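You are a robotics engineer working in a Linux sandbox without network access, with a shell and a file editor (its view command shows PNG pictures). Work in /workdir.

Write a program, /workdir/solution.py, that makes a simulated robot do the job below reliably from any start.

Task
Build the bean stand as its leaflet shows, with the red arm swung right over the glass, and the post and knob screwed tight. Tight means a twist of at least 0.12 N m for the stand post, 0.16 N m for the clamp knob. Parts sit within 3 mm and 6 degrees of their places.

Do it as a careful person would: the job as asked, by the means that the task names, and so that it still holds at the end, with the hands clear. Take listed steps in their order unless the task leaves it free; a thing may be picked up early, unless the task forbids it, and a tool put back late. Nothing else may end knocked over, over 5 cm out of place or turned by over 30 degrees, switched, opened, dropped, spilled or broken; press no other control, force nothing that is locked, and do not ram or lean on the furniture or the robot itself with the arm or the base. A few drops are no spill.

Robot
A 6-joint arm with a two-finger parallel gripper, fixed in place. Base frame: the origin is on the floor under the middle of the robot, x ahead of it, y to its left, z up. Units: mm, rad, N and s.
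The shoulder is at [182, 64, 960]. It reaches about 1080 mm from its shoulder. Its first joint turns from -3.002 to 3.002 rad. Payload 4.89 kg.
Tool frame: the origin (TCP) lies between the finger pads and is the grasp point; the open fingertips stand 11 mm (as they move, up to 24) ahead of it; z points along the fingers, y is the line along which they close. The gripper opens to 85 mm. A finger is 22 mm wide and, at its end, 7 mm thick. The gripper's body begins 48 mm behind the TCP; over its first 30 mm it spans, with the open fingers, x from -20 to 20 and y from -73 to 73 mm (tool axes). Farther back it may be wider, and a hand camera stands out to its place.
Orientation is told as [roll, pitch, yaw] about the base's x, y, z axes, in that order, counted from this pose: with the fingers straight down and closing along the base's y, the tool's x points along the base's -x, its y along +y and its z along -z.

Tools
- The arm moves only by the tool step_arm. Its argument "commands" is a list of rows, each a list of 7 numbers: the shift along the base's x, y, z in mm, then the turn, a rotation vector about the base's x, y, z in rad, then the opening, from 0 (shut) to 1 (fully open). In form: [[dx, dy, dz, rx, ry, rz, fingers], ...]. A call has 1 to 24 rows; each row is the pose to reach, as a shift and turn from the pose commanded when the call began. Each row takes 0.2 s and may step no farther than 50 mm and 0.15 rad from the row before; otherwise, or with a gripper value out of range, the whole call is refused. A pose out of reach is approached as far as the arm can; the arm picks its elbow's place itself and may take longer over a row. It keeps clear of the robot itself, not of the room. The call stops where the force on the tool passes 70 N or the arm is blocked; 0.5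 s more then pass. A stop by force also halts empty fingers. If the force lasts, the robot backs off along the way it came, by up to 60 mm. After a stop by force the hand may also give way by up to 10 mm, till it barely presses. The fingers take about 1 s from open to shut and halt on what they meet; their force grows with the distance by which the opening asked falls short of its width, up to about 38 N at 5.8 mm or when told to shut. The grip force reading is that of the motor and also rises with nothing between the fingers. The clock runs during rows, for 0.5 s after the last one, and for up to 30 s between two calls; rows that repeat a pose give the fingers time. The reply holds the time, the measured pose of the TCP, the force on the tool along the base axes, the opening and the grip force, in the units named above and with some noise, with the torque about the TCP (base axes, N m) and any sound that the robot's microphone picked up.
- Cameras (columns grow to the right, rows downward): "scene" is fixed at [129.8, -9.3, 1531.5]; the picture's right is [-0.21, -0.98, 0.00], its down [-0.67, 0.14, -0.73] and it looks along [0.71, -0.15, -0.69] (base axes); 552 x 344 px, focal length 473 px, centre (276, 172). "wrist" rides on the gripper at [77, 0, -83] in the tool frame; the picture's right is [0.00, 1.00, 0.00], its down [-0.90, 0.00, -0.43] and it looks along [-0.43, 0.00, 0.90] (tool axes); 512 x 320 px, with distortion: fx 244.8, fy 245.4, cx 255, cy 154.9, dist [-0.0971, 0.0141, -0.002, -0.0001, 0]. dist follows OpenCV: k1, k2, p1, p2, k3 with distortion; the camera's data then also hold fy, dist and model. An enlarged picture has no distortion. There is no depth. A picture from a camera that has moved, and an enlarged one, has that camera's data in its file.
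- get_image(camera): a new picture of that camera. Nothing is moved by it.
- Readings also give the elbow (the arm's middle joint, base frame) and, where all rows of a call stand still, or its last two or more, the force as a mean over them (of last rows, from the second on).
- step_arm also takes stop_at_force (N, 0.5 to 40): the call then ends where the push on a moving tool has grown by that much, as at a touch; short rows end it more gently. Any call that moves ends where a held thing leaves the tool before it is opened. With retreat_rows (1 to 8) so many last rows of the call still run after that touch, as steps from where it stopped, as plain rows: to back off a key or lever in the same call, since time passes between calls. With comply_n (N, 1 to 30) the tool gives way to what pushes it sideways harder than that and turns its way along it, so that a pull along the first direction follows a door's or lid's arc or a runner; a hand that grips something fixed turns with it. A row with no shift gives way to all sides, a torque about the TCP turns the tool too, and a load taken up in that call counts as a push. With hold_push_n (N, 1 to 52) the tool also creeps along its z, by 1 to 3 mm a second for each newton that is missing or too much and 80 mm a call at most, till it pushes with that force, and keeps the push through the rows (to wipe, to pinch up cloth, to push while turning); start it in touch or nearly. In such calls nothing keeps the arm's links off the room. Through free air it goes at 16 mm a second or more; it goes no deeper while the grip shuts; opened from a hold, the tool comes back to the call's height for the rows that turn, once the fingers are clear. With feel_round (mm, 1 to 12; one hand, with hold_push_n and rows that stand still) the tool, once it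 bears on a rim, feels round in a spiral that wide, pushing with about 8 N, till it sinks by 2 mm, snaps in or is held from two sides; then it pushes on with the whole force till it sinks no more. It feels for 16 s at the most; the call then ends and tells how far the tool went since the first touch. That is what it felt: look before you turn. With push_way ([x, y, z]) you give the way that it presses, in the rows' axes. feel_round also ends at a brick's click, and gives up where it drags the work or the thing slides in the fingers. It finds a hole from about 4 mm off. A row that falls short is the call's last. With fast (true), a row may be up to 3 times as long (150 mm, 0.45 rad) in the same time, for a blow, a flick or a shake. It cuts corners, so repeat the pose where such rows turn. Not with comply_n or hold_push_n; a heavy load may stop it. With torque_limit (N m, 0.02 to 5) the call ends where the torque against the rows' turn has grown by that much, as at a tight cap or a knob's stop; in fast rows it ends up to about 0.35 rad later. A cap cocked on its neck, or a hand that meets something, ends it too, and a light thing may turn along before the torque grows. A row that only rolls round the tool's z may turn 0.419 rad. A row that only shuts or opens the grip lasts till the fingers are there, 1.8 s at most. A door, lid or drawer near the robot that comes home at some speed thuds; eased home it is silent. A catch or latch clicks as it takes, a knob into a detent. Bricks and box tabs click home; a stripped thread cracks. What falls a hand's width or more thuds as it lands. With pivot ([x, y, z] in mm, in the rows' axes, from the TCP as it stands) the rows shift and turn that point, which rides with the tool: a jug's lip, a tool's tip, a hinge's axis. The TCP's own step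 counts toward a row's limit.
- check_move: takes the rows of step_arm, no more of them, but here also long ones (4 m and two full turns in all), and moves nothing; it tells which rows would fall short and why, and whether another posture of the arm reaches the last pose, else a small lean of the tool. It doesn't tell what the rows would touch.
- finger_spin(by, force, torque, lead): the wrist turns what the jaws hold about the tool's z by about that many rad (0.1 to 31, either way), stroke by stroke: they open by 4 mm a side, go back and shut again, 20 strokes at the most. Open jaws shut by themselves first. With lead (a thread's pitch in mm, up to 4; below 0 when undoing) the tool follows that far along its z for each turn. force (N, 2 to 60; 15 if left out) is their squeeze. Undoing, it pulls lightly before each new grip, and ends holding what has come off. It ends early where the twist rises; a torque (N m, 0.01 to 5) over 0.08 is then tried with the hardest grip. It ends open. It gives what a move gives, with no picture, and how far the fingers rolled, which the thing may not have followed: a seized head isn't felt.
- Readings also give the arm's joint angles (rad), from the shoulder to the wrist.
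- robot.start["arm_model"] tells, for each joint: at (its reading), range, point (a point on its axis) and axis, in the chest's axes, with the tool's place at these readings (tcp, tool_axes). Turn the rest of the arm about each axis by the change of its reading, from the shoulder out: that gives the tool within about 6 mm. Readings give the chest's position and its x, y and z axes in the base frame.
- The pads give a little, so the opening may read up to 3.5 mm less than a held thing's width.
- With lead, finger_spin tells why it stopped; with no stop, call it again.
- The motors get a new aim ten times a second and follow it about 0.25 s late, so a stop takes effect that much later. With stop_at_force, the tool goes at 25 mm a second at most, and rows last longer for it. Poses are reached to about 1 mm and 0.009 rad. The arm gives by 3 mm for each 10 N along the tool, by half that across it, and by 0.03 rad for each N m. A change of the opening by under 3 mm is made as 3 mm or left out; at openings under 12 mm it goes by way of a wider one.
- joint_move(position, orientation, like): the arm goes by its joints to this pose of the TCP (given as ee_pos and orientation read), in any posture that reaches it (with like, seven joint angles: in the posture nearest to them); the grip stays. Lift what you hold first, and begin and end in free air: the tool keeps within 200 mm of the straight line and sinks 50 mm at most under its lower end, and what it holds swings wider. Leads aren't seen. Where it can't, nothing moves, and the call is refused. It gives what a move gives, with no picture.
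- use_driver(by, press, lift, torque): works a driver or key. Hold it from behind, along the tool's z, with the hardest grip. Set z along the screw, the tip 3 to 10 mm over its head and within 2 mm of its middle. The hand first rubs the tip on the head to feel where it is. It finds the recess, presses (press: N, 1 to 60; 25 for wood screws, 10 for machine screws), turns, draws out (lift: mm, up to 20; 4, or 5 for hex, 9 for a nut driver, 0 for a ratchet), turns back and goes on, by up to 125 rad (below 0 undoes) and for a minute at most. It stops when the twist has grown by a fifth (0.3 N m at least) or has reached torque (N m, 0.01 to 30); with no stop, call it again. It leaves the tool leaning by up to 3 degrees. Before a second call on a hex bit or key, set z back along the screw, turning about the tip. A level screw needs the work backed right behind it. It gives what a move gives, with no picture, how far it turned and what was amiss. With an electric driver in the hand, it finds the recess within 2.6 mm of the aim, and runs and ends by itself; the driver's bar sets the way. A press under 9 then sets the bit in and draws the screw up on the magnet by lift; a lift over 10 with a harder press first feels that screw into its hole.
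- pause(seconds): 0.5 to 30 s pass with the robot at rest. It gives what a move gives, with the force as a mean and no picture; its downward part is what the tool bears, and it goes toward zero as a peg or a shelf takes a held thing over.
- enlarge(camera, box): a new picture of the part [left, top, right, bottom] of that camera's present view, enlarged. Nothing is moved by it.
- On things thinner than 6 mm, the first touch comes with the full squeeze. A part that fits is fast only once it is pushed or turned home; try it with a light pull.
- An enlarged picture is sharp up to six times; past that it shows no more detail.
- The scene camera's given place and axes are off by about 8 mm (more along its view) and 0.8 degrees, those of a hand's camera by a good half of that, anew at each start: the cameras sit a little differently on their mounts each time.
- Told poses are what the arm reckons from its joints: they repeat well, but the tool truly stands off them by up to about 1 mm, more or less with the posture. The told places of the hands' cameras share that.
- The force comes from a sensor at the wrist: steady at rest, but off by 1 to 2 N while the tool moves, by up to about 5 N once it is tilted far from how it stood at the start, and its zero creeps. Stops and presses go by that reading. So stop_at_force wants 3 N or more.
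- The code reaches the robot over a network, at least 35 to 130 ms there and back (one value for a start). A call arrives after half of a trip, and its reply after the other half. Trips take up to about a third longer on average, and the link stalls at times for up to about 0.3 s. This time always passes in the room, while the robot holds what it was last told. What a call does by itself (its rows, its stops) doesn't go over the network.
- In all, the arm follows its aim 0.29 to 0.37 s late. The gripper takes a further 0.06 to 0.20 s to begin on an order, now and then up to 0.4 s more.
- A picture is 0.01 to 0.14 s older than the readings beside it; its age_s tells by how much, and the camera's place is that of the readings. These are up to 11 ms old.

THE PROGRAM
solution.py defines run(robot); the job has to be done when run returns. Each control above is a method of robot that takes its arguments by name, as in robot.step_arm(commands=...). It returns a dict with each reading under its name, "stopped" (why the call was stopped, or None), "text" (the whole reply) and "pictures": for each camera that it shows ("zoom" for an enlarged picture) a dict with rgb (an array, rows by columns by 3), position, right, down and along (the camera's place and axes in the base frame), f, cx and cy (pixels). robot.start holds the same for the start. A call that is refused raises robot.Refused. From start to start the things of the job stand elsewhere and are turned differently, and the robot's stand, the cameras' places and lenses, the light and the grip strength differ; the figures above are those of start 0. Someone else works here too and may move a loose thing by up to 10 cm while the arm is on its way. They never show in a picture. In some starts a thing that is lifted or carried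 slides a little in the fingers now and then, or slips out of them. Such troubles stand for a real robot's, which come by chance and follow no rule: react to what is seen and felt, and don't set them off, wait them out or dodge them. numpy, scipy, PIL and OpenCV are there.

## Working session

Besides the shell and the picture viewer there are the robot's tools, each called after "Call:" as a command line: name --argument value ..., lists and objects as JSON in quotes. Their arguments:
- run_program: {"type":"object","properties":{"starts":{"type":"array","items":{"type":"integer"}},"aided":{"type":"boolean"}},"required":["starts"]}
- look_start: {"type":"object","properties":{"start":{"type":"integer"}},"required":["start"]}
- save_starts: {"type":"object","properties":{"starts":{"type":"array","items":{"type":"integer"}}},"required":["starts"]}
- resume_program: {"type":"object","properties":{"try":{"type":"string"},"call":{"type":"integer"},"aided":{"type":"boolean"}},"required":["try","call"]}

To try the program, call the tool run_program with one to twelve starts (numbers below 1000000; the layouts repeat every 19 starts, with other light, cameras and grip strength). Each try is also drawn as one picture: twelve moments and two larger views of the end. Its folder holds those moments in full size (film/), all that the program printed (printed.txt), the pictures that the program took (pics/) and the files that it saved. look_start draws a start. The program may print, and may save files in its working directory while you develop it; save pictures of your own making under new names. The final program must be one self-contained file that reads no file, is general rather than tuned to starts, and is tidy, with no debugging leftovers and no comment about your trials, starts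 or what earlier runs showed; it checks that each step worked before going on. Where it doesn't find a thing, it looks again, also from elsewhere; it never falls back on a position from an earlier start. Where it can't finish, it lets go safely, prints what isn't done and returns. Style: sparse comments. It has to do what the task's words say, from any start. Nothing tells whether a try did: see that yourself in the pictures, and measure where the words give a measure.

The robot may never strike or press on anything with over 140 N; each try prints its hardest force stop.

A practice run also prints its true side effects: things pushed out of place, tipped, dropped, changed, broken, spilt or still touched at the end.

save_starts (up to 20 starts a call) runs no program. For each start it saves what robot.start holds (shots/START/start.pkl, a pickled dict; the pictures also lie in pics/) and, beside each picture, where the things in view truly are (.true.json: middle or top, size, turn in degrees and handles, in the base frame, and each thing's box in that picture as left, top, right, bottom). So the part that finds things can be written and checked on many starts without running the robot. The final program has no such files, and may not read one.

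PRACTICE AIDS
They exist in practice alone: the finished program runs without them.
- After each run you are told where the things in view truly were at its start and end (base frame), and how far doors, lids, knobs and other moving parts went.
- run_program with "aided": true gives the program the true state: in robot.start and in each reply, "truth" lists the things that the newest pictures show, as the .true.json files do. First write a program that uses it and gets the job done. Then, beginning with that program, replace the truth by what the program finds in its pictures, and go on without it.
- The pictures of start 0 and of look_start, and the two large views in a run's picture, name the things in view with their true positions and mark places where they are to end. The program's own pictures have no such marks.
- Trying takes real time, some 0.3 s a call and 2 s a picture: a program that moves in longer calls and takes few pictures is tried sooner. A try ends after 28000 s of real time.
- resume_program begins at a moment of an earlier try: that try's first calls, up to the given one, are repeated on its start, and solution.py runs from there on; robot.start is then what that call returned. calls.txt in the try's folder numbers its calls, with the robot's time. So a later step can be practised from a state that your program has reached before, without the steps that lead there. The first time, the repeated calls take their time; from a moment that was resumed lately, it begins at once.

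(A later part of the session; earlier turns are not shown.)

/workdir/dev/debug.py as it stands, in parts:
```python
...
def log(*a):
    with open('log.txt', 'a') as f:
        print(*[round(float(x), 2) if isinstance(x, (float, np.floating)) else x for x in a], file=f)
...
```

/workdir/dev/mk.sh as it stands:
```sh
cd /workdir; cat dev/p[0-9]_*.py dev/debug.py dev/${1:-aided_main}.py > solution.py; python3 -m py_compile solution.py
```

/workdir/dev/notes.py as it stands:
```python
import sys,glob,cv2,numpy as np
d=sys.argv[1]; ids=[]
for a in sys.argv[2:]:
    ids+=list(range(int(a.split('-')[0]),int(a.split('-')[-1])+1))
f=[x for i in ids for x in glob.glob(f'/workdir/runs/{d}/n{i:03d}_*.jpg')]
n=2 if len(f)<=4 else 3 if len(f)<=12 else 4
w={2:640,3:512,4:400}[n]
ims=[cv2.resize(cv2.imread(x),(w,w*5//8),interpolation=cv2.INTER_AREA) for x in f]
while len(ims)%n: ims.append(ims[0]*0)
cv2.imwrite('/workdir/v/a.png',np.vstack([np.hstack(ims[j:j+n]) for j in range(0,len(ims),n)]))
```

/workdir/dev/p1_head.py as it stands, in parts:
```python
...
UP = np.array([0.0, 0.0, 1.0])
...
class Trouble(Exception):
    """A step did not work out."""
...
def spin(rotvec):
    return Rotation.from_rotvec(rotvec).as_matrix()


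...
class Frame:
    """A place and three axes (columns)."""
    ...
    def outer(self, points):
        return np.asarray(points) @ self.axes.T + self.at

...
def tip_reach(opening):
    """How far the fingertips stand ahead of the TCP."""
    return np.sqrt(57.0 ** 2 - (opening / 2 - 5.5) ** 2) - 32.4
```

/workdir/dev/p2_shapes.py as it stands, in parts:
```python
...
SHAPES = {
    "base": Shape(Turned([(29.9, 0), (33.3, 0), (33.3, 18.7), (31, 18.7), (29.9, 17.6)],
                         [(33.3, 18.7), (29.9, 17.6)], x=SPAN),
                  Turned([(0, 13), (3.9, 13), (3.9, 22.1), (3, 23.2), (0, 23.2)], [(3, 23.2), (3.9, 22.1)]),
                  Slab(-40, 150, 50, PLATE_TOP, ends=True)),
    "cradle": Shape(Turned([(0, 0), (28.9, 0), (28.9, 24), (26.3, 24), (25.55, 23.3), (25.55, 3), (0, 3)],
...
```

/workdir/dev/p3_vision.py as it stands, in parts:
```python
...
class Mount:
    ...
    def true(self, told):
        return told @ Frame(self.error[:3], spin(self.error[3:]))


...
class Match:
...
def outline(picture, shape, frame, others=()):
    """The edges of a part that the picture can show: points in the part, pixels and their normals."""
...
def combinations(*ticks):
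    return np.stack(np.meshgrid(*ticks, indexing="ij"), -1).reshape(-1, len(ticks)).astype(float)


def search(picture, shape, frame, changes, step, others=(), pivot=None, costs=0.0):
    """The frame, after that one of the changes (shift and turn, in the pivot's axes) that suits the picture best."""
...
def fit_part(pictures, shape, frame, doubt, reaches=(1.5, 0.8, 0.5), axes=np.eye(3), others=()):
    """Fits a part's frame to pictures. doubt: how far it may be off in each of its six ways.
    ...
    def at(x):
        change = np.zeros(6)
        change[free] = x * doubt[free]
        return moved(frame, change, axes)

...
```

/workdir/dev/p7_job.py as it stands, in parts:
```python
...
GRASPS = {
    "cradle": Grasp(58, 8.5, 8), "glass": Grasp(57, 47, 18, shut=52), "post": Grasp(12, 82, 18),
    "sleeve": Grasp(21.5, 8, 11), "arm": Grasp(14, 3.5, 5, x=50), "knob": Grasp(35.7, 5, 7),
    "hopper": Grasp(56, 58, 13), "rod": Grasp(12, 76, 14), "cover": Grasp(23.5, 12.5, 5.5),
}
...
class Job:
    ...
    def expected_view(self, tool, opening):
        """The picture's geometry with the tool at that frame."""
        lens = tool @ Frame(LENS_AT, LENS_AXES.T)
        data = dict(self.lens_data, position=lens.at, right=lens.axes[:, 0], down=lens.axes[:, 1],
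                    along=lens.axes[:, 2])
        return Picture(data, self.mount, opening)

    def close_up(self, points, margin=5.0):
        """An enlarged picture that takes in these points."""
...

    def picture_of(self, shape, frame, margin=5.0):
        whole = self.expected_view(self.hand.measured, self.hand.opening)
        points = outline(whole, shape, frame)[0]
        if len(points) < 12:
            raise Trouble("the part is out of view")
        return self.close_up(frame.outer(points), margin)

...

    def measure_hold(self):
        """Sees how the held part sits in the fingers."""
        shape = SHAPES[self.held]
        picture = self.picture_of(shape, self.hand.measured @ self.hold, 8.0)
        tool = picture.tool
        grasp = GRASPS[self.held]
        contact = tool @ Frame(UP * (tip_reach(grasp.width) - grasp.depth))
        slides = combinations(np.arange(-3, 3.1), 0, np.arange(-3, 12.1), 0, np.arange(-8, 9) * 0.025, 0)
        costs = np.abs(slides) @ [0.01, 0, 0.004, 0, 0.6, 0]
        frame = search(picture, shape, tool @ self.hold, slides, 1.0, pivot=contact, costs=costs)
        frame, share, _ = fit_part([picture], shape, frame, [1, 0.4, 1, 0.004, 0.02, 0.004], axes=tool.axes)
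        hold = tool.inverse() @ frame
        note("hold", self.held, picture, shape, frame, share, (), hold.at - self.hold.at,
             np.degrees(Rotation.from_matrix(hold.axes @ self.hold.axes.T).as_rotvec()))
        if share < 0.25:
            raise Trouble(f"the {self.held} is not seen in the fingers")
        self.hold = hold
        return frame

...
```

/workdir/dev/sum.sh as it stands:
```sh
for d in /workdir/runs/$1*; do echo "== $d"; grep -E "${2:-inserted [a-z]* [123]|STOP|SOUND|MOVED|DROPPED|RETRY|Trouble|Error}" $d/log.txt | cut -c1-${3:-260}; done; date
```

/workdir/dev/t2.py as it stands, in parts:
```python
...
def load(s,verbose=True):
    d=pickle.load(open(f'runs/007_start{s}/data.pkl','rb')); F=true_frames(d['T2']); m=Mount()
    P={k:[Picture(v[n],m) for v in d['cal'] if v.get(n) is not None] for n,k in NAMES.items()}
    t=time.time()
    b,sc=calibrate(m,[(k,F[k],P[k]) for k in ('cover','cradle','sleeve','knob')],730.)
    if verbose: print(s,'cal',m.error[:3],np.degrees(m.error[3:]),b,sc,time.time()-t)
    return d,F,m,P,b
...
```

Call:
run_program --starts '[22,24,25,26,27,29,30]' --aided true

```text
start 22: the program ran to its end; ended at 778 s after 419 calls; force stops 1, the hardest at 76 N; side effects: none; picture: runs/022_start22/film.png
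truly, at the start (base frame, mm): stand base middle [770.0, 41.0, 741.0], turned -36.0 degrees; glass cradle middle [894.0, -58.0, 742.0], turned 134.0 degrees; measuring glass middle [904.0, -204.0, 763.0], turned -97.0 degrees; spacer sleeve middle [559.0, -82.0, 745.0], turned -108.0 degrees; swing arm middle [692.0, -104.0, 741.0], turned 57.0 degrees; bean hopper middle [642.0, -24.0, 772.0], turned 124.0 degrees; stopper rod middle [578.0, 69.0, 806.0], turned -45.0 degrees; hopper cover middle [769.0, -267.0, 742.0], turned 42.0 degrees; stand post middle [537.0, 28.0, 800.0], turned -45.0 degrees; clamp knob middle [619.0, -199.0, 741.0], turned -161.0 degrees; blue bulb adapter middle [387.0, 101.0, 777.0], turned -45.0 degrees; green bulb adapter middle [443.0, 158.0, 777.0], turned -45.0 degrees; red bulb middle [326.0, 162.0, 772.0], turned -45.0 degrees; blue bulb middle [383.0, 218.0, 772.0], turned -45.0 degrees; dome night light middle [265.0, 223.0, 773.0], turned -45.0 degrees; yellow bulb adapter middle [322.0, 279.0, 777.0], turned -45.0 degrees
truly, at the end (base frame, mm): stand base middle [770.0, 41.0, 741.0], turned -36.0 degrees; glass cradle middle [807.0, 14.0, 756.0], turned 123.0 degrees; measuring glass middle [807.0, 15.0, 781.0], turned -84.0 degrees; spacer sleeve middle [726.0, 74.0, 830.0], turned -164.0 degrees; swing arm middle [769.0, 42.0, 854.0], turned -36.0 degrees; bean hopper middle [807.0, 15.0, 868.0], turned 131.0 degrees; stopper rod middle [808.0, 15.0, 900.0], turned -47.0 degrees; hopper cover middle [808.0, 14.0, 917.0], turned 63.0 degrees; stand post middle [726.0, 74.0, 810.0], turned -67.0 degrees; clamp knob middle [726.0, 74.0, 878.0], turned -133.0 degrees; bean stand leaflet middle [926.0, 134.0, 863.0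], turned -45.0 degrees; lens box middle [951.0, -279.0, 739.0], turned 43.0 degrees; parcel tape roll middle [1160.0, -57.0, 754.0], turned 135.0 degrees
truly, parts that move: brown mailer left inner wall turns from 90 (shut) to 0 (open) degrees: 0 at the start, 0 to 0 on the way, 0 at the end; brown mailer left wall top turns from 90 (shut) to 0 (open) degrees: 0 at the start, 0 to 0 on the way, 0 at the end; brown mailer left outer wall turns from 90 (shut) to 0 (open) degrees: -0 at the start, -0 to -0 on the way, -0 at the end; brown mailer left back ear turns from 90 (shut) to 0 (open) degrees: 0 at the start, 0 to 0 on the way, 0 at the end; brown mailer left lid wing turns from 90 (shut) to 0 (open) degrees: 0 at the start, 0 to 0 on the way, 0 at the end; brown mailer left front ear turns from 90 (shut) to 0 (open) degrees: -0 at the start, -0 to -0 on the way, -0 at the end
ALL DONE

start 24: the program ran to its end; ended at 767 s after 415 calls; force stops 0; side effects: bs hopper is still touched; picture: runs/022_start24/film.png
truly, at the start (base frame, mm): stand base middle [843.0, 71.0, 741.0], turned -45.0 degrees; glass cradle middle [853.0, -135.0, 742.0], turned 78.0 degrees; measuring glass middle [923.0, -64.0, 763.0], turned 12.0 degrees; spacer sleeve middle [690.0, 62.0, 745.0], turned -139.0 degrees; swing arm middle [761.0, -46.0, 741.0], turned 158.0 degrees; bean hopper middle [613.0, 197.0, 772.0], turned 104.0 degrees; stopper rod middle [649.0, 140.0, 806.0], turned -45.0 degrees; hopper cover middle [697.0, -142.0, 742.0], turned -74.0 degrees; stand post middle [608.0, 99.0, 800.0], turned -45.0 degrees; clamp knob middle [631.0, -2.0, 741.0], turned 69.0 degrees; blue bulb adapter middle [458.0, 172.0, 777.0], turned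 -45.0 degrees; green bulb adapter middle [514.0, 228.0, 777.0], turned -45.0 degrees
truly, at the end (base frame, mm): stand base middle [842.0, 71.0, 741.0], turned -46.0 degrees; glass cradle middle [874.0, 39.0, 756.0], turned 154.0 degrees; measuring glass middle [874.0, 40.0, 781.0], turned 19.0 degrees; spacer sleeve middle [804.0, 110.0, 830.0], turned 95.0 degrees; swing arm middle [841.0, 72.0, 854.0], turned -45.0 degrees; bean hopper middle [905.0, 35.0, 895.0], turned 116.0 degrees; stopper rod middle [649.0, 140.0, 806.0], turned -45.0 degrees; hopper cover middle [697.0, -142.0, 742.0], turned -74.0 degrees; stand post middle [804.0, 110.0, 810.0], turned -62.0 degrees; clamp knob middle [804.0, 110.0, 878.0], turned 93.0 degrees; bean stand leaflet middle [938.0, 228.0, 863.0], turned -43.0 degrees; lens box middle [1022.0, -209.0, 739.0], turned 43.0 degrees; parcel tape roll middle [1230.0, 14.0, 754.0], turned 135.0 degrees; fuse box middle [955.0, -276.0, 739.0], turned 39.0 degrees; brown mailer left inner wall middle [1017.0, -301.0, 731.0], turned to 0.0 degrees (shut 90.0, open 0.0); brown mailer left wall top middle [1040.0, -324.0, 731.0], turned to 0.0 degrees (shut 90.0, open 0.0)
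truly, parts that move: brown mailer left inner wall turns from 90 (shut) to 0 (open) degrees: 0 at the start, 0 to 0 on the way, 0 at the end; brown mailer left wall top turns from 90 (shut) to 0 (open) degrees: 0 at the start, 0 to 0 on the way, 0 at the end; brown mailer left front ear turns from 90 (shut) to 0 (open) degrees: -0 at the start, -0 to -0 on the way, -0 at the end; brown mailer left outer wall turns from 90 (shut) to 0 (open) degrees: -0 at the start, -0 to -0 on the way, -0 at the end; brown mailer left back ear turns from 90 (shut) to 0 (open) degrees: 0 at the start, 0 to 0 on the way, 0 at the end
FAILED Trouble('the hopper is not seen in the fingers')

start 25: the program ran to its end; ended at 795 s after 419 calls; force stops 0; side effects: none; picture: runs/022_start25/film.png
truly, at the start (base frame, mm): stand base middle [842.0, 159.0, 741.0], turned 130.0 degrees; glass cradle middle [936.0, -121.0, 742.0], turned -36.0 degrees; measuring glass middle [925.0, 10.0, 763.0], turned -95.0 degrees; spacer sleeve middle [510.0, 173.0, 745.0], turned 163.0 degrees; swing arm middle [728.0, 90.0, 741.0], turned -38.0 degrees; bean hopper middle [700.0, 262.0, 778.0], turned -45.0 degrees; stopper rod middle [649.0, 211.0, 806.0], turned -45.0 degrees; hopper cover middle [791.0, -56.0, 742.0], turned -44.0 degrees; stand post middle [608.0, 170.0, 800.0], turned -45.0 degrees; clamp knob middle [638.0, 27.0, 741.0], turned -6.0 degrees; blue bulb adapter middle [457.0, 243.0, 777.0], turned -45.0 degrees; green bulb adapter middle [514.0, 299.0, 777.0], turned -45.0 degrees; red bulb middle [397.0, 303.0, 772.0], turned -45.0 degrees; blue bulb middle [453.0, 360.0, 772.0], turned -45.0 degrees
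truly, at the end (base frame, mm): stand base middle [842.0, 158.0, 741.0], turned 130.0 degrees; glass cradle middle [813.0, 192.0, 756.0], turned -15.0 degrees; measuring glass middle [812.0, 192.0, 781.0], turned -78.0 degrees; spacer sleeve middle [877.0, 116.0, 830.0], turned 154.0 degrees; swing arm middle [843.0, 157.0, 854.0], turned 129.0 degrees; bean hopper middle [813.0, 193.0, 868.0], turned -52.0 degrees; stopper rod middle [813.0, 193.0, 900.0], turned -48.0 degrees; hopper cover middle [812.0, 194.0, 917.0], turned -26.0 degrees; stand post middle [877.0, 116.0, 810.0], turned -65.0 degrees; clamp knob middle [877.0, 116.0, 878.0], turned 14.0 degrees; bean stand leaflet middle [1008.0, 241.0, 863.0], turned -46.0 degrees; green bulb adapter middle [514.0, 299.0, 777.0], turned -45.0 degrees; blue bulb adapter middle [457.0, 243.0, 777.0], turned -45.0 degrees
truly, parts that move: brown mailer left inner wall turns from 90 (shut) to 0 (open) degrees: 0 at the start, 0 to 0 on the way, 0 at the end; brown mailer left wall top turns from 90 (shut) to 0 (open) degrees: 0 at the start, 0 to 0 on the way, 0 at the end; brown mailer left front ear turns from 90 (shut) to 0 (open) degrees: -0 at the start, -0 to -0 on the way, -0 at the end; brown mailer left outer wall turns from 90 (shut) to 0 (open) degrees: -0 at the start, -0 to -0 on the way, -0 at the end; brown mailer left back ear turns from 90 (shut) to 0 (open) degrees: 0 at the start, 0 to 0 on the way, 0 at the end
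ALL DONE

start 26: the program ran to its end; ended at 813 s after 436 calls; force stops 0; side effects: none; picture: runs/022_start26/film.png
truly, at the start (base frame, mm): stand base middle [861.0, 149.0, 741.0], turned -46.0 degrees; glass cradle middle [878.0, -156.0, 742.0], turned 116.0 degrees; measuring glass middle [943.0, -73.0, 763.0], turned 11.0 degrees; spacer sleeve middle [828.0, -97.0, 745.0], turned 45.0 degrees; swing arm middle [767.0, 36.0, 741.0], turned 112.0 degrees; bean hopper middle [575.0, 110.0, 772.0], turned -13.0 degrees; stopper rod middle [684.0, 175.0, 806.0], turned -45.0 degrees; hopper cover middle [1033.0, -10.0, 742.0], turned 100.0 degrees; stand post middle [643.0, 134.0, 800.0], turned -45.0 degrees; clamp knob middle [677.0, -23.0, 741.0], turned 82.0 degrees; blue bulb adapter middle [493.0, 207.0, 777.0], turned -45.0 degrees; green bulb adapter middle [549.0, 264.0, 777.0], turned -45.0 degrees; red bulb middle [432.0, 268.0, 772.0], turned -45.0 degrees; blue bulb middle [489.0, 325.0, 772.0], turned -45.0 degrees
truly, at the end (base frame, mm): stand base middle [861.0, 149.0, 741.0], turned -46.0 degrees; glass cradle middle [892.0, 116.0, 756.0], turned -158.0 degrees; measuring glass middle [892.0, 116.0, 781.0], turned 23.0 degrees; spacer sleeve middle [823.0, 189.0, 830.0], turned 64.0 degrees; swing arm middle [859.0, 150.0, 854.0], turned -47.0 degrees; bean hopper middle [891.0, 116.0, 868.0], turned -11.0 degrees; stopper rod middle [892.0, 116.0, 900.0], turned -50.0 degrees; hopper cover middle [892.0, 116.0, 917.0], turned 107.0 degrees; stand post middle [823.0, 189.0, 810.0], turned -63.0 degrees; clamp knob middle [823.0, 189.0, 878.0], turned 103.0 degrees; bean stand leaflet middle [1044.0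, 217.0, 863.0], turned -47.0 degrees; green bulb adapter middle [549.0, 264.0, 777.0], turned -45.0 degrees; lens box middle [1057.0, -173.0, 739.0], turned 43.0 degrees
truly, parts that move: brown mailer left inner wall turns from 90 (shut) to 0 (open) degrees: 0 at the start, 0 to 0 on the way, 0 at the end; brown mailer left wall top turns from 90 (shut) to 0 (open) degrees: 0 at the start, 0 to 0 on the way, 0 at the end; brown mailer left front ear turns from 90 (shut) to 0 (open) degrees: -0 at the start, -0 to -0 on the way, -0 at the end; brown mailer left outer wall turns from 90 (shut) to 0 (open) degrees: -0 at the start, -0 to -0 on the way, -0 at the end; brown mailer left back ear turns from 90 (shut) to 0 (open) degrees: 0 at the start, 0 to 0 on the way, 0 at the end; brown mailer left lid wing turns from 90 (shut) to 0 (open) degrees: 0 at the start, 0 to 0 on the way, 0 at the end
ALL DONE

start 27: the program ran to its end; ended at 769 s after 422 calls; force stops 0; side effects: none; picture: runs/022_start27/film.png
truly, at the start (base frame, mm): stand base middle [752.0, 150.0, 741.0], turned -53.0 degrees; glass cradle middle [970.0, -49.0, 742.0], turned -31.0 degrees; measuring glass middle [871.0, -65.0, 763.0], turned 133.0 degrees; spacer sleeve middle [566.0, 107.0, 745.0], turned -89.0 degrees; swing arm middle [712.0, 7.0, 741.0], turned -73.0 degrees; bean hopper middle [535.0, 262.0, 772.0], turned 5.0 degrees; stopper rod middle [578.0, 211.0, 806.0], turned -45.0 degrees; hopper cover middle [674.0, -107.0, 742.0], turned -171.0 degrees; stand post middle [537.0, 170.0, 800.0], turned -45.0 degrees; clamp knob middle [608.0, -28.0, 741.0], turned -172.0 degrees; blue bulb adapter middle [387.0, 243.0, 777.0], turned -45.0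 degrees; green bulb adapter middle [443.0, 299.0, 777.0], turned -45.0 degrees; red bulb middle [326.0, 303.0, 772.0], turned -45.0 degrees; blue bulb middle [383.0, 360.0, 772.0], turned -45.0 degrees
truly, at the end (base frame, mm): stand base middle [751.0, 151.0, 741.0], turned -53.0 degrees; glass cradle middle [777.0, 115.0, 756.0], turned -21.0 degrees; measuring glass middle [777.0, 116.0, 781.0], turned 145.0 degrees; spacer sleeve middle [718.0, 195.0, 830.0], turned -38.0 degrees; swing arm middle [750.0, 152.0, 854.0], turned -53.0 degrees; bean hopper middle [778.0, 115.0, 868.0], turned 19.0 degrees; stopper rod middle [778.0, 115.0, 900.0], turned -55.0 degrees; hopper cover middle [778.0, 114.0, 917.0], turned -150.0 degrees; stand post middle [718.0, 195.0, 810.0], turned -59.0 degrees; clamp knob middle [718.0, 195.0, 878.0], turned -151.0 degrees; bean stand leaflet middle [862.0, 319.0, 863.0], turned -49.0 degrees; lens box middle [951.0, -138.0, 739.0], turned 43.0 degrees; fuse box middle [884.0, -205.0, 739.0], turned 39.0 degrees
truly, parts that move: brown mailer left inner wall turns from 90 (shut) to 0 (open) degrees: 0 at the start, 0 to 0 on the way, 0 at the end; brown mailer left wall top turns from 90 (shut) to 0 (open) degrees: 0 at the start, 0 to 0 on the way, 0 at the end; brown mailer left front ear turns from 90 (shut) to 0 (open) degrees: -0 at the start, -0 to -0 on the way, -0 at the end; brown mailer left outer wall turns from 90 (shut) to 0 (open) degrees: -0 at the start, -0 to -0 on the way, -0 at the end; brown mailer left lid wing turns from 90 (shut) to 0 (open) degrees: 0 at the start, 0 to 0 on the way, 0 at the end; brown mailer left back ear turns from 90 (shut) to 0 (open) degrees: 0 at the start, 0 to 0 on the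 way, 0 at the end
ALL DONE

start 29: the program ran to its end; ended at 810 s after 424 calls; force stops 0; side effects: none; picture: runs/022_start29/film.png
truly, at the start (base frame, mm): stand base middle [911.0, -59.0, 741.0], turned -46.0 degrees; glass cradle middle [997.0, -252.0, 742.0], turned -117.0 degrees; measuring glass middle [897.0, -190.0, 763.0], turned 51.0 degrees; spacer sleeve middle [891.0, -276.0, 745.0], turned 66.0 degrees; swing arm middle [776.0, -111.0, 741.0], turned -58.0 degrees; bean hopper middle [610.0, -60.0, 772.0], turned -106.0 degrees; stopper rod middle [684.0, 34.0, 806.0], turned -45.0 degrees; hopper cover middle [786.0, -289.0, 742.0], turned -111.0 degrees; stand post middle [643.0, -7.0, 800.0], turned -45.0 degrees; clamp knob middle [703.0, -154.0, 741.0], turned -168.0 degrees; blue bulb adapter middle [493.0, 66.0, 777.0], turned -45.0 degrees; red bulb middle [432.0, 127.0, 772.0], turned -45.0 degrees
truly, at the end (base frame, mm): stand base middle [911.0, -59.0, 741.0], turned -46.0 degrees; glass cradle middle [943.0, -92.0, 756.0], turned -146.0 degrees; measuring glass middle [943.0, -91.0, 781.0], turned 58.0 degrees; swing arm middle [910.0, -58.0, 854.0], turned -46.0 degrees; bean hopper middle [942.0, -92.0, 868.0], turned -101.0 degrees; stopper rod middle [943.0, -92.0, 900.0], turned -50.0 degrees; hopper cover middle [943.0, -92.0, 917.0], turned -93.0 degrees; stand post middle [873.0, -20.0, 810.0], turned -101.0 degrees; clamp knob middle [873.0, -20.0, 878.0], turned -145.0 degrees; bean stand leaflet middle [1009.0, 103.0, 863.0], turned -49.0 degrees; lens box middle [1057.0, -315.0, 739.0], turned 43.0 degrees; fuse box middle [990.0, -382.0, 739.0], turned 39.0 degrees; parcel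 tape roll middle [1266.0, -92.0, 754.0], turned 135.0 degrees; brown mailer left inner wall middle [1052.0, -407.0, 731.0], turned to 0.0 degrees (shut 90.0, open 0.0)
truly, parts that move: brown mailer left inner wall turns from 90 (shut) to 0 (open) degrees: 0 at the start, 0 to 0 on the way, 0 at the end; brown mailer left wall top turns from 90 (shut) to 0 (open) degrees: 0 at the start, 0 to 0 on the way, 0 at the end; brown mailer left outer wall turns from 90 (shut) to 0 (open) degrees: -0 at the start, -0 to -0 on the way, -0 at the end; brown mailer left back ear turns from 90 (shut) to 0 (open) degrees: 0 at the start, 0 to 0 on the way, 0 at the end; brown mailer left front ear turns from 90 (shut) to 0 (open) degrees: -0 at the start, -0 to -0 on the way, -0 at the end
ALL DONE

start 30: the program ran to its end; ended at 830 s after 437 calls; force stops 0; side effects: none; picture: runs/022_start30/film.png
truly, at the start (base frame, mm): stand base middle [825.0, 231.0, 741.0], turned -68.0 degrees; glass cradle middle [808.0, -52.0, 742.0], turned -149.0 degrees; measuring glass middle [943.0, 94.0, 763.0], turned 133.0 degrees; spacer sleeve middle [575.0, 310.0, 745.0], turned 45.0 degrees; swing arm middle [700.0, 105.0, 741.0], turned 50.0 degrees; bean hopper middle [699.0, 427.0, 772.0], turned 124.0 degrees; stopper rod middle [649.0, 281.0, 806.0], turned -45.0 degrees; hopper cover middle [853.0, 36.0, 742.0], turned -33.0 degrees; stand post middle [608.0, 240.0, 800.0], turned -45.0 degrees; clamp knob middle [756.0, 20.0, 741.0], turned 134.0 degrees; blue bulb adapter middle [458.0, 313.0, 777.0], turned -45.0 degrees; green bulb adapter middle [514.0, 370.0, 777.0], turned -45.0 degrees; red bulb middle [397.0, 374.0, 772.0],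 turned -45.0 degrees; blue bulb middle [453.0, 431.0, 772.0], turned -45.0 degrees; dome night light middle [336.0, 435.0, 773.0], turned -45.0 degrees; yellow bulb adapter middle [392.0, 491.0, 777.0], turned -45.0 degrees
truly, at the end (base frame, mm): stand base middle [825.0, 231.0, 741.0], turned -68.0 degrees; glass cradle middle [843.0, 189.0, 756.0], turned -79.0 degrees; measuring glass middle [843.0, 190.0, 781.0], turned 146.0 degrees; spacer sleeve middle [804.0, 282.0, 830.0], turned 113.0 degrees; swing arm middle [825.0, 233.0, 854.0], turned -67.0 degrees; bean hopper middle [845.0, 189.0, 868.0], turned 105.0 degrees; stopper rod middle [846.0, 189.0, 900.0], turned -54.0 degrees; hopper cover middle [845.0, 189.0, 917.0], turned -22.0 degrees; stand post middle [804.0, 282.0, 810.0], turned -52.0 degrees; clamp knob middle [804.0, 282.0, 878.0], turned 154.0 degrees; bean stand leaflet middle [985.0, 356.0, 863.0], turned -45.0 degrees; lens box middle [1022.0, -67.0, 739.0], turned 43.0 degrees; fuse box middle [955.0, -134.0, 739.0], turned 39.0 degrees
truly, parts that move: brown mailer left front ear turns from 90 (shut) to 0 (open) degrees: -0 at the start, -0 to -0 on the way, -0 at the end; brown mailer left inner wall turns from 90 (shut) to 0 (open) degrees: 0 at the start, 0 to 0 on the way, 0 at the end; brown mailer left wall top turns from 90 (shut) to 0 (open) degrees: 0 at the start, 0 to 0 on the way, 0 at the end; brown mailer left outer wall turns from 90 (shut) to 0 (open) degrees: -0 at the start, -0 to -0 on the way, -0 at the end; brown mailer left back ear turns from 90 (shut) to 0 (open) degrees: 0 at the start, 0 to 0 on the way, 0 at the end; brown mailer left lid wing turns from 90 (shut) to 0 (open) degrees: 0 at the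 start, 0 to 0 on the way, 0 at the end
ALL DONE
```

```bash
cd /workdir && sh dev/sum.sh 022
```

```text
== /workdir/runs/022_start22
== /workdir/runs/022_start24
RETRY the sleeve is not where it was expected 311.3
MOVED sleeve [-57.71 -11.97  -0.79] 1.0 while going for sleeve
    raise Trouble(f"the {self.held} is not seen in the fingers")
<run_path>.Trouble: the hopper is not seen in the fingers
== /workdir/runs/022_start25
MOVED knob [ 47.   -84.    -0.54] 1.0 while going for cradle
inserted arm 1 [-0.11  0.06 -1.51] [0.5, 0.1, 1.2]
== /workdir/runs/022_start26
== /workdir/runs/022_start27
== /workdir/runs/022_start29
== /workdir/runs/022_start30
MOVED glass [ 38.  -52.   -1.4] 3.0 while going for glass
RETRY moved 97.8
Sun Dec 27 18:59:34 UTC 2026
```

```bash
cd /workdir && tail -14 runs/022_start24/log.txt | head -5 | cut -c1-200; grep -E "twist|post" runs/022_start29/log.txt | cut -c1-200 | head -12; python3 - <<'EOF'
import json,glob
for s in (5,8,10,6,7):
    for f in glob.glob(f'/workdir/shots/{s}/pics/*scene.true.json'):
        d=json.load(open(f)); d=d if isinstance(d,list) else d.get('things',d)
        print(s,[(t['centre'],t['yaw']) for t in d if t['name']=='bean stand leaflet'])
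EOF
n=$(ls runs/022_start24/n*.jpg | wc -l); python3 dev/notes.py 022_start24 $((n-3))-$n
```

```text
    run1(robot)
    ~~~~^^^^^^^
  File "solution.py", line 1211, in run1
    job.insert(name)
    ~~~~~~~~~~^^^^^^
  [13] measure post [643.92  -6.71 734.33] 0.7 [0. 0.] [0.92 0.29 0.08]
  [14] measure post [643.55  -6.7  734.49] 0.64 [0. 0.] [-0.38  0.01  0.16]
gripped post [ 0.07  0.37 -0.28] 12.1 24.6 [0.8 0. ]
  [16] hold post [916.58 -27.47 770.35] 0.88 [ 0.48  0.14 -1.12] [-0.05  0.04  0.  ]
  [17] hold post [871.36 -20.53 758.99] 0.78 [ 0.19 -0.06 -0.54] [ 0.   -0.07  0.  ]
over seat post [-1.34 -1.24  4.89] [0.48 0.03] [-0.19 -0.  ]
inserted post 0 [-0.51 -0.27  5.06] [-0.7, 0.4, 1.1]
  [18] measure post [873.04 -19.1  744.84] 0.73 [0. 0.] [0.34 0.19 0.23]
placed post [0.34 0.19 0.23] [0. 0.] 0.0
  [19] measure post [872.21 -19.44 745.98] 0.72 [0. 0.] [-0.83 -0.34  1.14]
  twist [0.01 0.   0.01 0.01 0.01 0.02 0.12 0.14 0.17 0.2  0.19 0.19] [-0.6, 0.4, -0.1]
tightened post 0.19 {'base': -46.0, 'post': -101.0, 'arm': -58.0, 'knob': -168.0}
5 []
8 []
10 []
6 []
7 []
```

View /workdir/v/a.png

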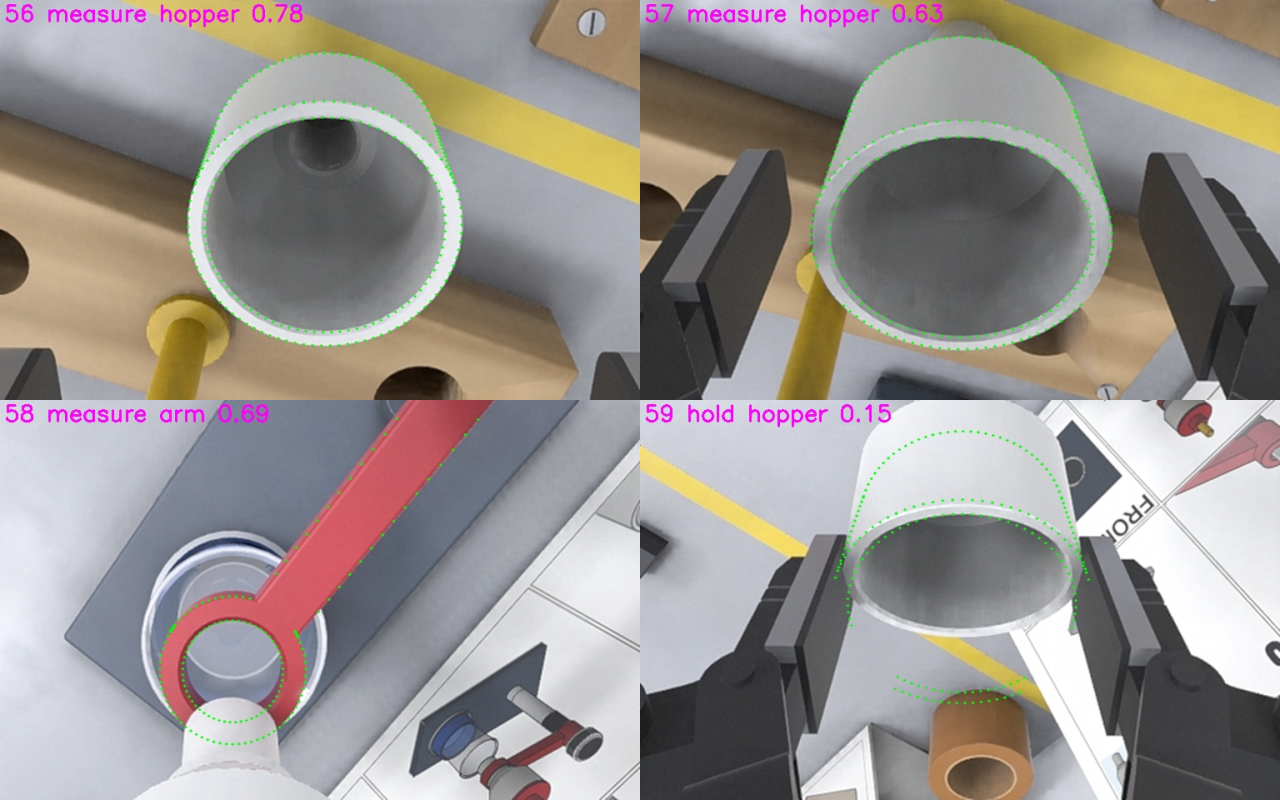

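```bash
cd /workdir && python3 - <<'EOF'
import glob,re,numpy as np
for d in sorted(glob.glob('runs/0[12]*/log.txt')):
    out=[];g=[]
    for l in open(d):
        m=re.match(r'\s+\[(\d+)\] hold (\w+) \[.*?\] ([\d.]+) \[(.*?)\] \[(.*?)\]',l)
        if m:
            t=np.array(m[4].split(),float); r=np.array(m[5].split(),float)
            if np.abs(t).max()>1.8 or np.abs(r).max()>1.5 or float(m[3])<0.4: out.append(f"{m[1]}:{m[2]} {m[3]} {t} {r}")
        m=re.match(r'gripped (post|cradle) \[.*?\] ([\d.]+) ([\d.]+)',l)
        if m: g.append(m[3])
    print(d[5:-8],g[:1],out)
EOF
grep -n -B3 -A2 "hold hopper" runs/022_start24/log.txt | cut -c1-200; tail -9 runs/022_start24/calls.txt | tr '\n' ';'; grep -l "leaflet" shots/*/pics/*.true.json | head -3
```

```text
017_start0 ['37.7'] []
017_start13 ['32.5'] []
017_start4 ['36.3'] []
017_start9 ['37.1'] []
018_start4 [] []
019_start23 ['40.8'] ['8:glass 0.44 [-0.59 -0.19 -2.28] [-0.01 -0.05 -0.  ]', '13:post 0.85 [-0.37  0.12 -3.69] [ 0.03  0.03 -0.  ]']
019_start28 ['21.5'] ['8:glass 0.48 [-1.02 -0.16 -3.12] [-0.11 -0.25 -0.  ]', '13:post 0.79 [-0.93 -0.31 -2.12] [ 0.14 -0.17  0.  ]', '27:arm 0.95 [ 0.08 -0.28 -3.32] [-0.04  1.75 -0.07]', '32:knob 0.84 [-0.84  0.18 -1.97] [ 0.06  0.49 -0.  ]']
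019_start32 ['27.8'] ['8:glass 0.53 [-2.64 -0.06 -1.6 ] [ 0.12 -0.05 -0.04]', '13:post 0.85 [ 0.52  0.33 -2.65] [-0.09  0.27  0.  ]', '32:knob 0.83 [-0.49 -0.05 -1.85] [-0.02 -0.    0.  ]']
020_start19 ['30.4'] ['10:glass 0.52 [0.1  0.09 2.77] [ 0.05 -0.07 -0.02]', '32:arm 0.97 [-0.26  0.05  0.33] [ 0.   -1.91  0.  ]']
020_start20 ['31.9'] []
020_start21 ['31.2'] ['16:post 0.84 [ 0.44  0.25 -2.42] [-0.09  0.19  0.  ]']
020_start22 ['35.6'] ['10:glass 0.39 [ 1.3  -0.19  0.25] [ 0.24 -0.11  0.  ]', '11:glass 0.39 [ 0.14 -0.14 -0.22] [ 0.26 -0.04  0.  ]', '57:hopper 0.61 [1.2  0.28 3.46] [-0.11  0.43  0.  ]', '63:rod 0.94 [0.16 0.24 2.57] [ 0.01 -0.27  0.  ]']
021_start20 [] []
022_start22 ['35.7'] []
022_start24 ['35.6'] ['34:arm 0.88 [0.48 0.12 5.54] [0.01 0.77 0.08]', '59:hopper 0.15 [-0.05  0.04 10.27] [ 0.03  0.08 -0.  ]']
022_start25 ['38.6'] ['10:glass 0.51 [-1.45 -0.07  2.53] [-0.01 -0.33 -0.  ]', '57:hopper 0.79 [-0.15 -0.04  2.18] [-0.08 -0.12 -0.  ]']
022_start26 ['21.5'] []
022_start27 ['33.9'] []
022_start29 ['24.3'] ['54:hopper 0.67 [ 1.91 -0.16  0.  ] [ 0.13  0.45 -0.02]']
022_start30 ['42.7'] ['25:sleeve 0.98 [0.26 0.08 2.19] [ 0.   -0.36  0.  ]']
101-  [57] measure hopper [612.73 198.01 731.04] 0.63 [0. 0.] [-0.35  0.29  0.21]
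102-gripped hopper [ 0.66 -0.43  0.09] 55.3 35.1 [-0.41  0.  ]
103-  [58] measure arm [803.45 110.75 844.78] 0.69 [ 1.11 -0.64] [-0.27  0.36  0.31]
104:  [59] hold hopper [919.12  34.49 860.99] 0.15 [-0.05  0.04 10.27] [ 0.03  0.08 -0.  ]
105-Traceback (most recent call last):
106-  File "solution.py", line 1177, in run
407 754.1 s enlarge;408 755.5 s step_arm;409 757.8 s step_arm;410 757.9 s enlarge;411 759.9 s step_arm;412 765.6 s step_arm;413 766.9 s step_arm;414 767.0 s enlarge;415 767.2 s enlarge;shots/17/pics/000_scene.true.json
shots/17/pics/000_wrist.true.json
```

```bash
cd /workdir && python3 - <<'EOF'
p='dev/debug.py'; s=open(p).read()
s=s.replace('''            snd = [''','''            with open('texts.txt', 'a') as f:
                print(self.n, k, out.get('t'), out.get('ee_pos'), out.get('contact_force'), out.get('grip_width'), {a: b for a, b in kw.items() if a != 'commands'}, out.get('stopped'), [l for l in out['text'].splitlines() if l.split(':')[0] not in STD], file=f)
            snd = [''')
s=s.replace("class Spy:","STD = 't,ee_pos,orientation,contact_force,moment,grip_width,gripper_force,joint angles,elbow,chest position,chest axes,mean force'.split(',')\nclass Spy:")
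open(p,'w').write(s)
p='dev/p7_job.py'; s=open(p).read()
a=s.index("    def measure_hold(self):"); b=s.index("        frame, share, _ = fit_part([picture], shape, frame, [1, 0.4, 1")
s=s[:a]+'''    def measure_hold(self):
        """Sees how the held part sits in the fingers."""
        shape, grasp = SHAPES[self.held], GRASPS[self.held]
        tool = self.hand.measured
        frame = tool @ self.hold
        play = max(frame.at[2] + shape.height - tool.outer(UP * tip_reach(grasp.width))[2], 3.0)
        picture = self.picture_of(shape, frame, 7.0, -UP * play)
        tool = picture.tool
        contact = Frame(tool.outer(UP * (tip_reach(grasp.width) - grasp.depth)), spin(UP * self.hand.pose[3]))
        slides = combinations(np.arange(-3, 3.1), 0, -np.arange(-3, play + 1), 0, np.arange(-8, 9) * 0.025, 0)
        costs = np.minimum(np.abs(slides), 12) @ [0.01, 0, 0.004, 0, 0.6, 0]
        frame = search(picture, shape, tool @ self.hold, slides, 1.0, pivot=contact, costs=costs)
'''+s[b:]
s=s.replace('''    def picture_of(self, shape, frame, margin=5.0):
        whole = self.expected_view(self.hand.measured, self.hand.opening)
        points = outline(whole, shape, frame)[0]
        if len(points) < 12:
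            raise Trouble("the part is out of view")
        return self.close_up(frame.outer(points), margin)''','''    def picture_of(self, shape, frame, margin=5.0, shift=0.0):
        """An enlarged picture of a part, with room for it to have shifted so."""
        whole = self.expected_view(self.hand.measured, self.hand.opening)
        points = frame.outer(outline(whole, shape, frame)[0])
        if len(points) < 12:
            raise Trouble("the part is out of view")
        return self.close_up(np.vstack([points, points + shift]), margin)''')
open(p,'w').write(s)
EOF
sh dev/mk.sh
```

```text
(no output)
```

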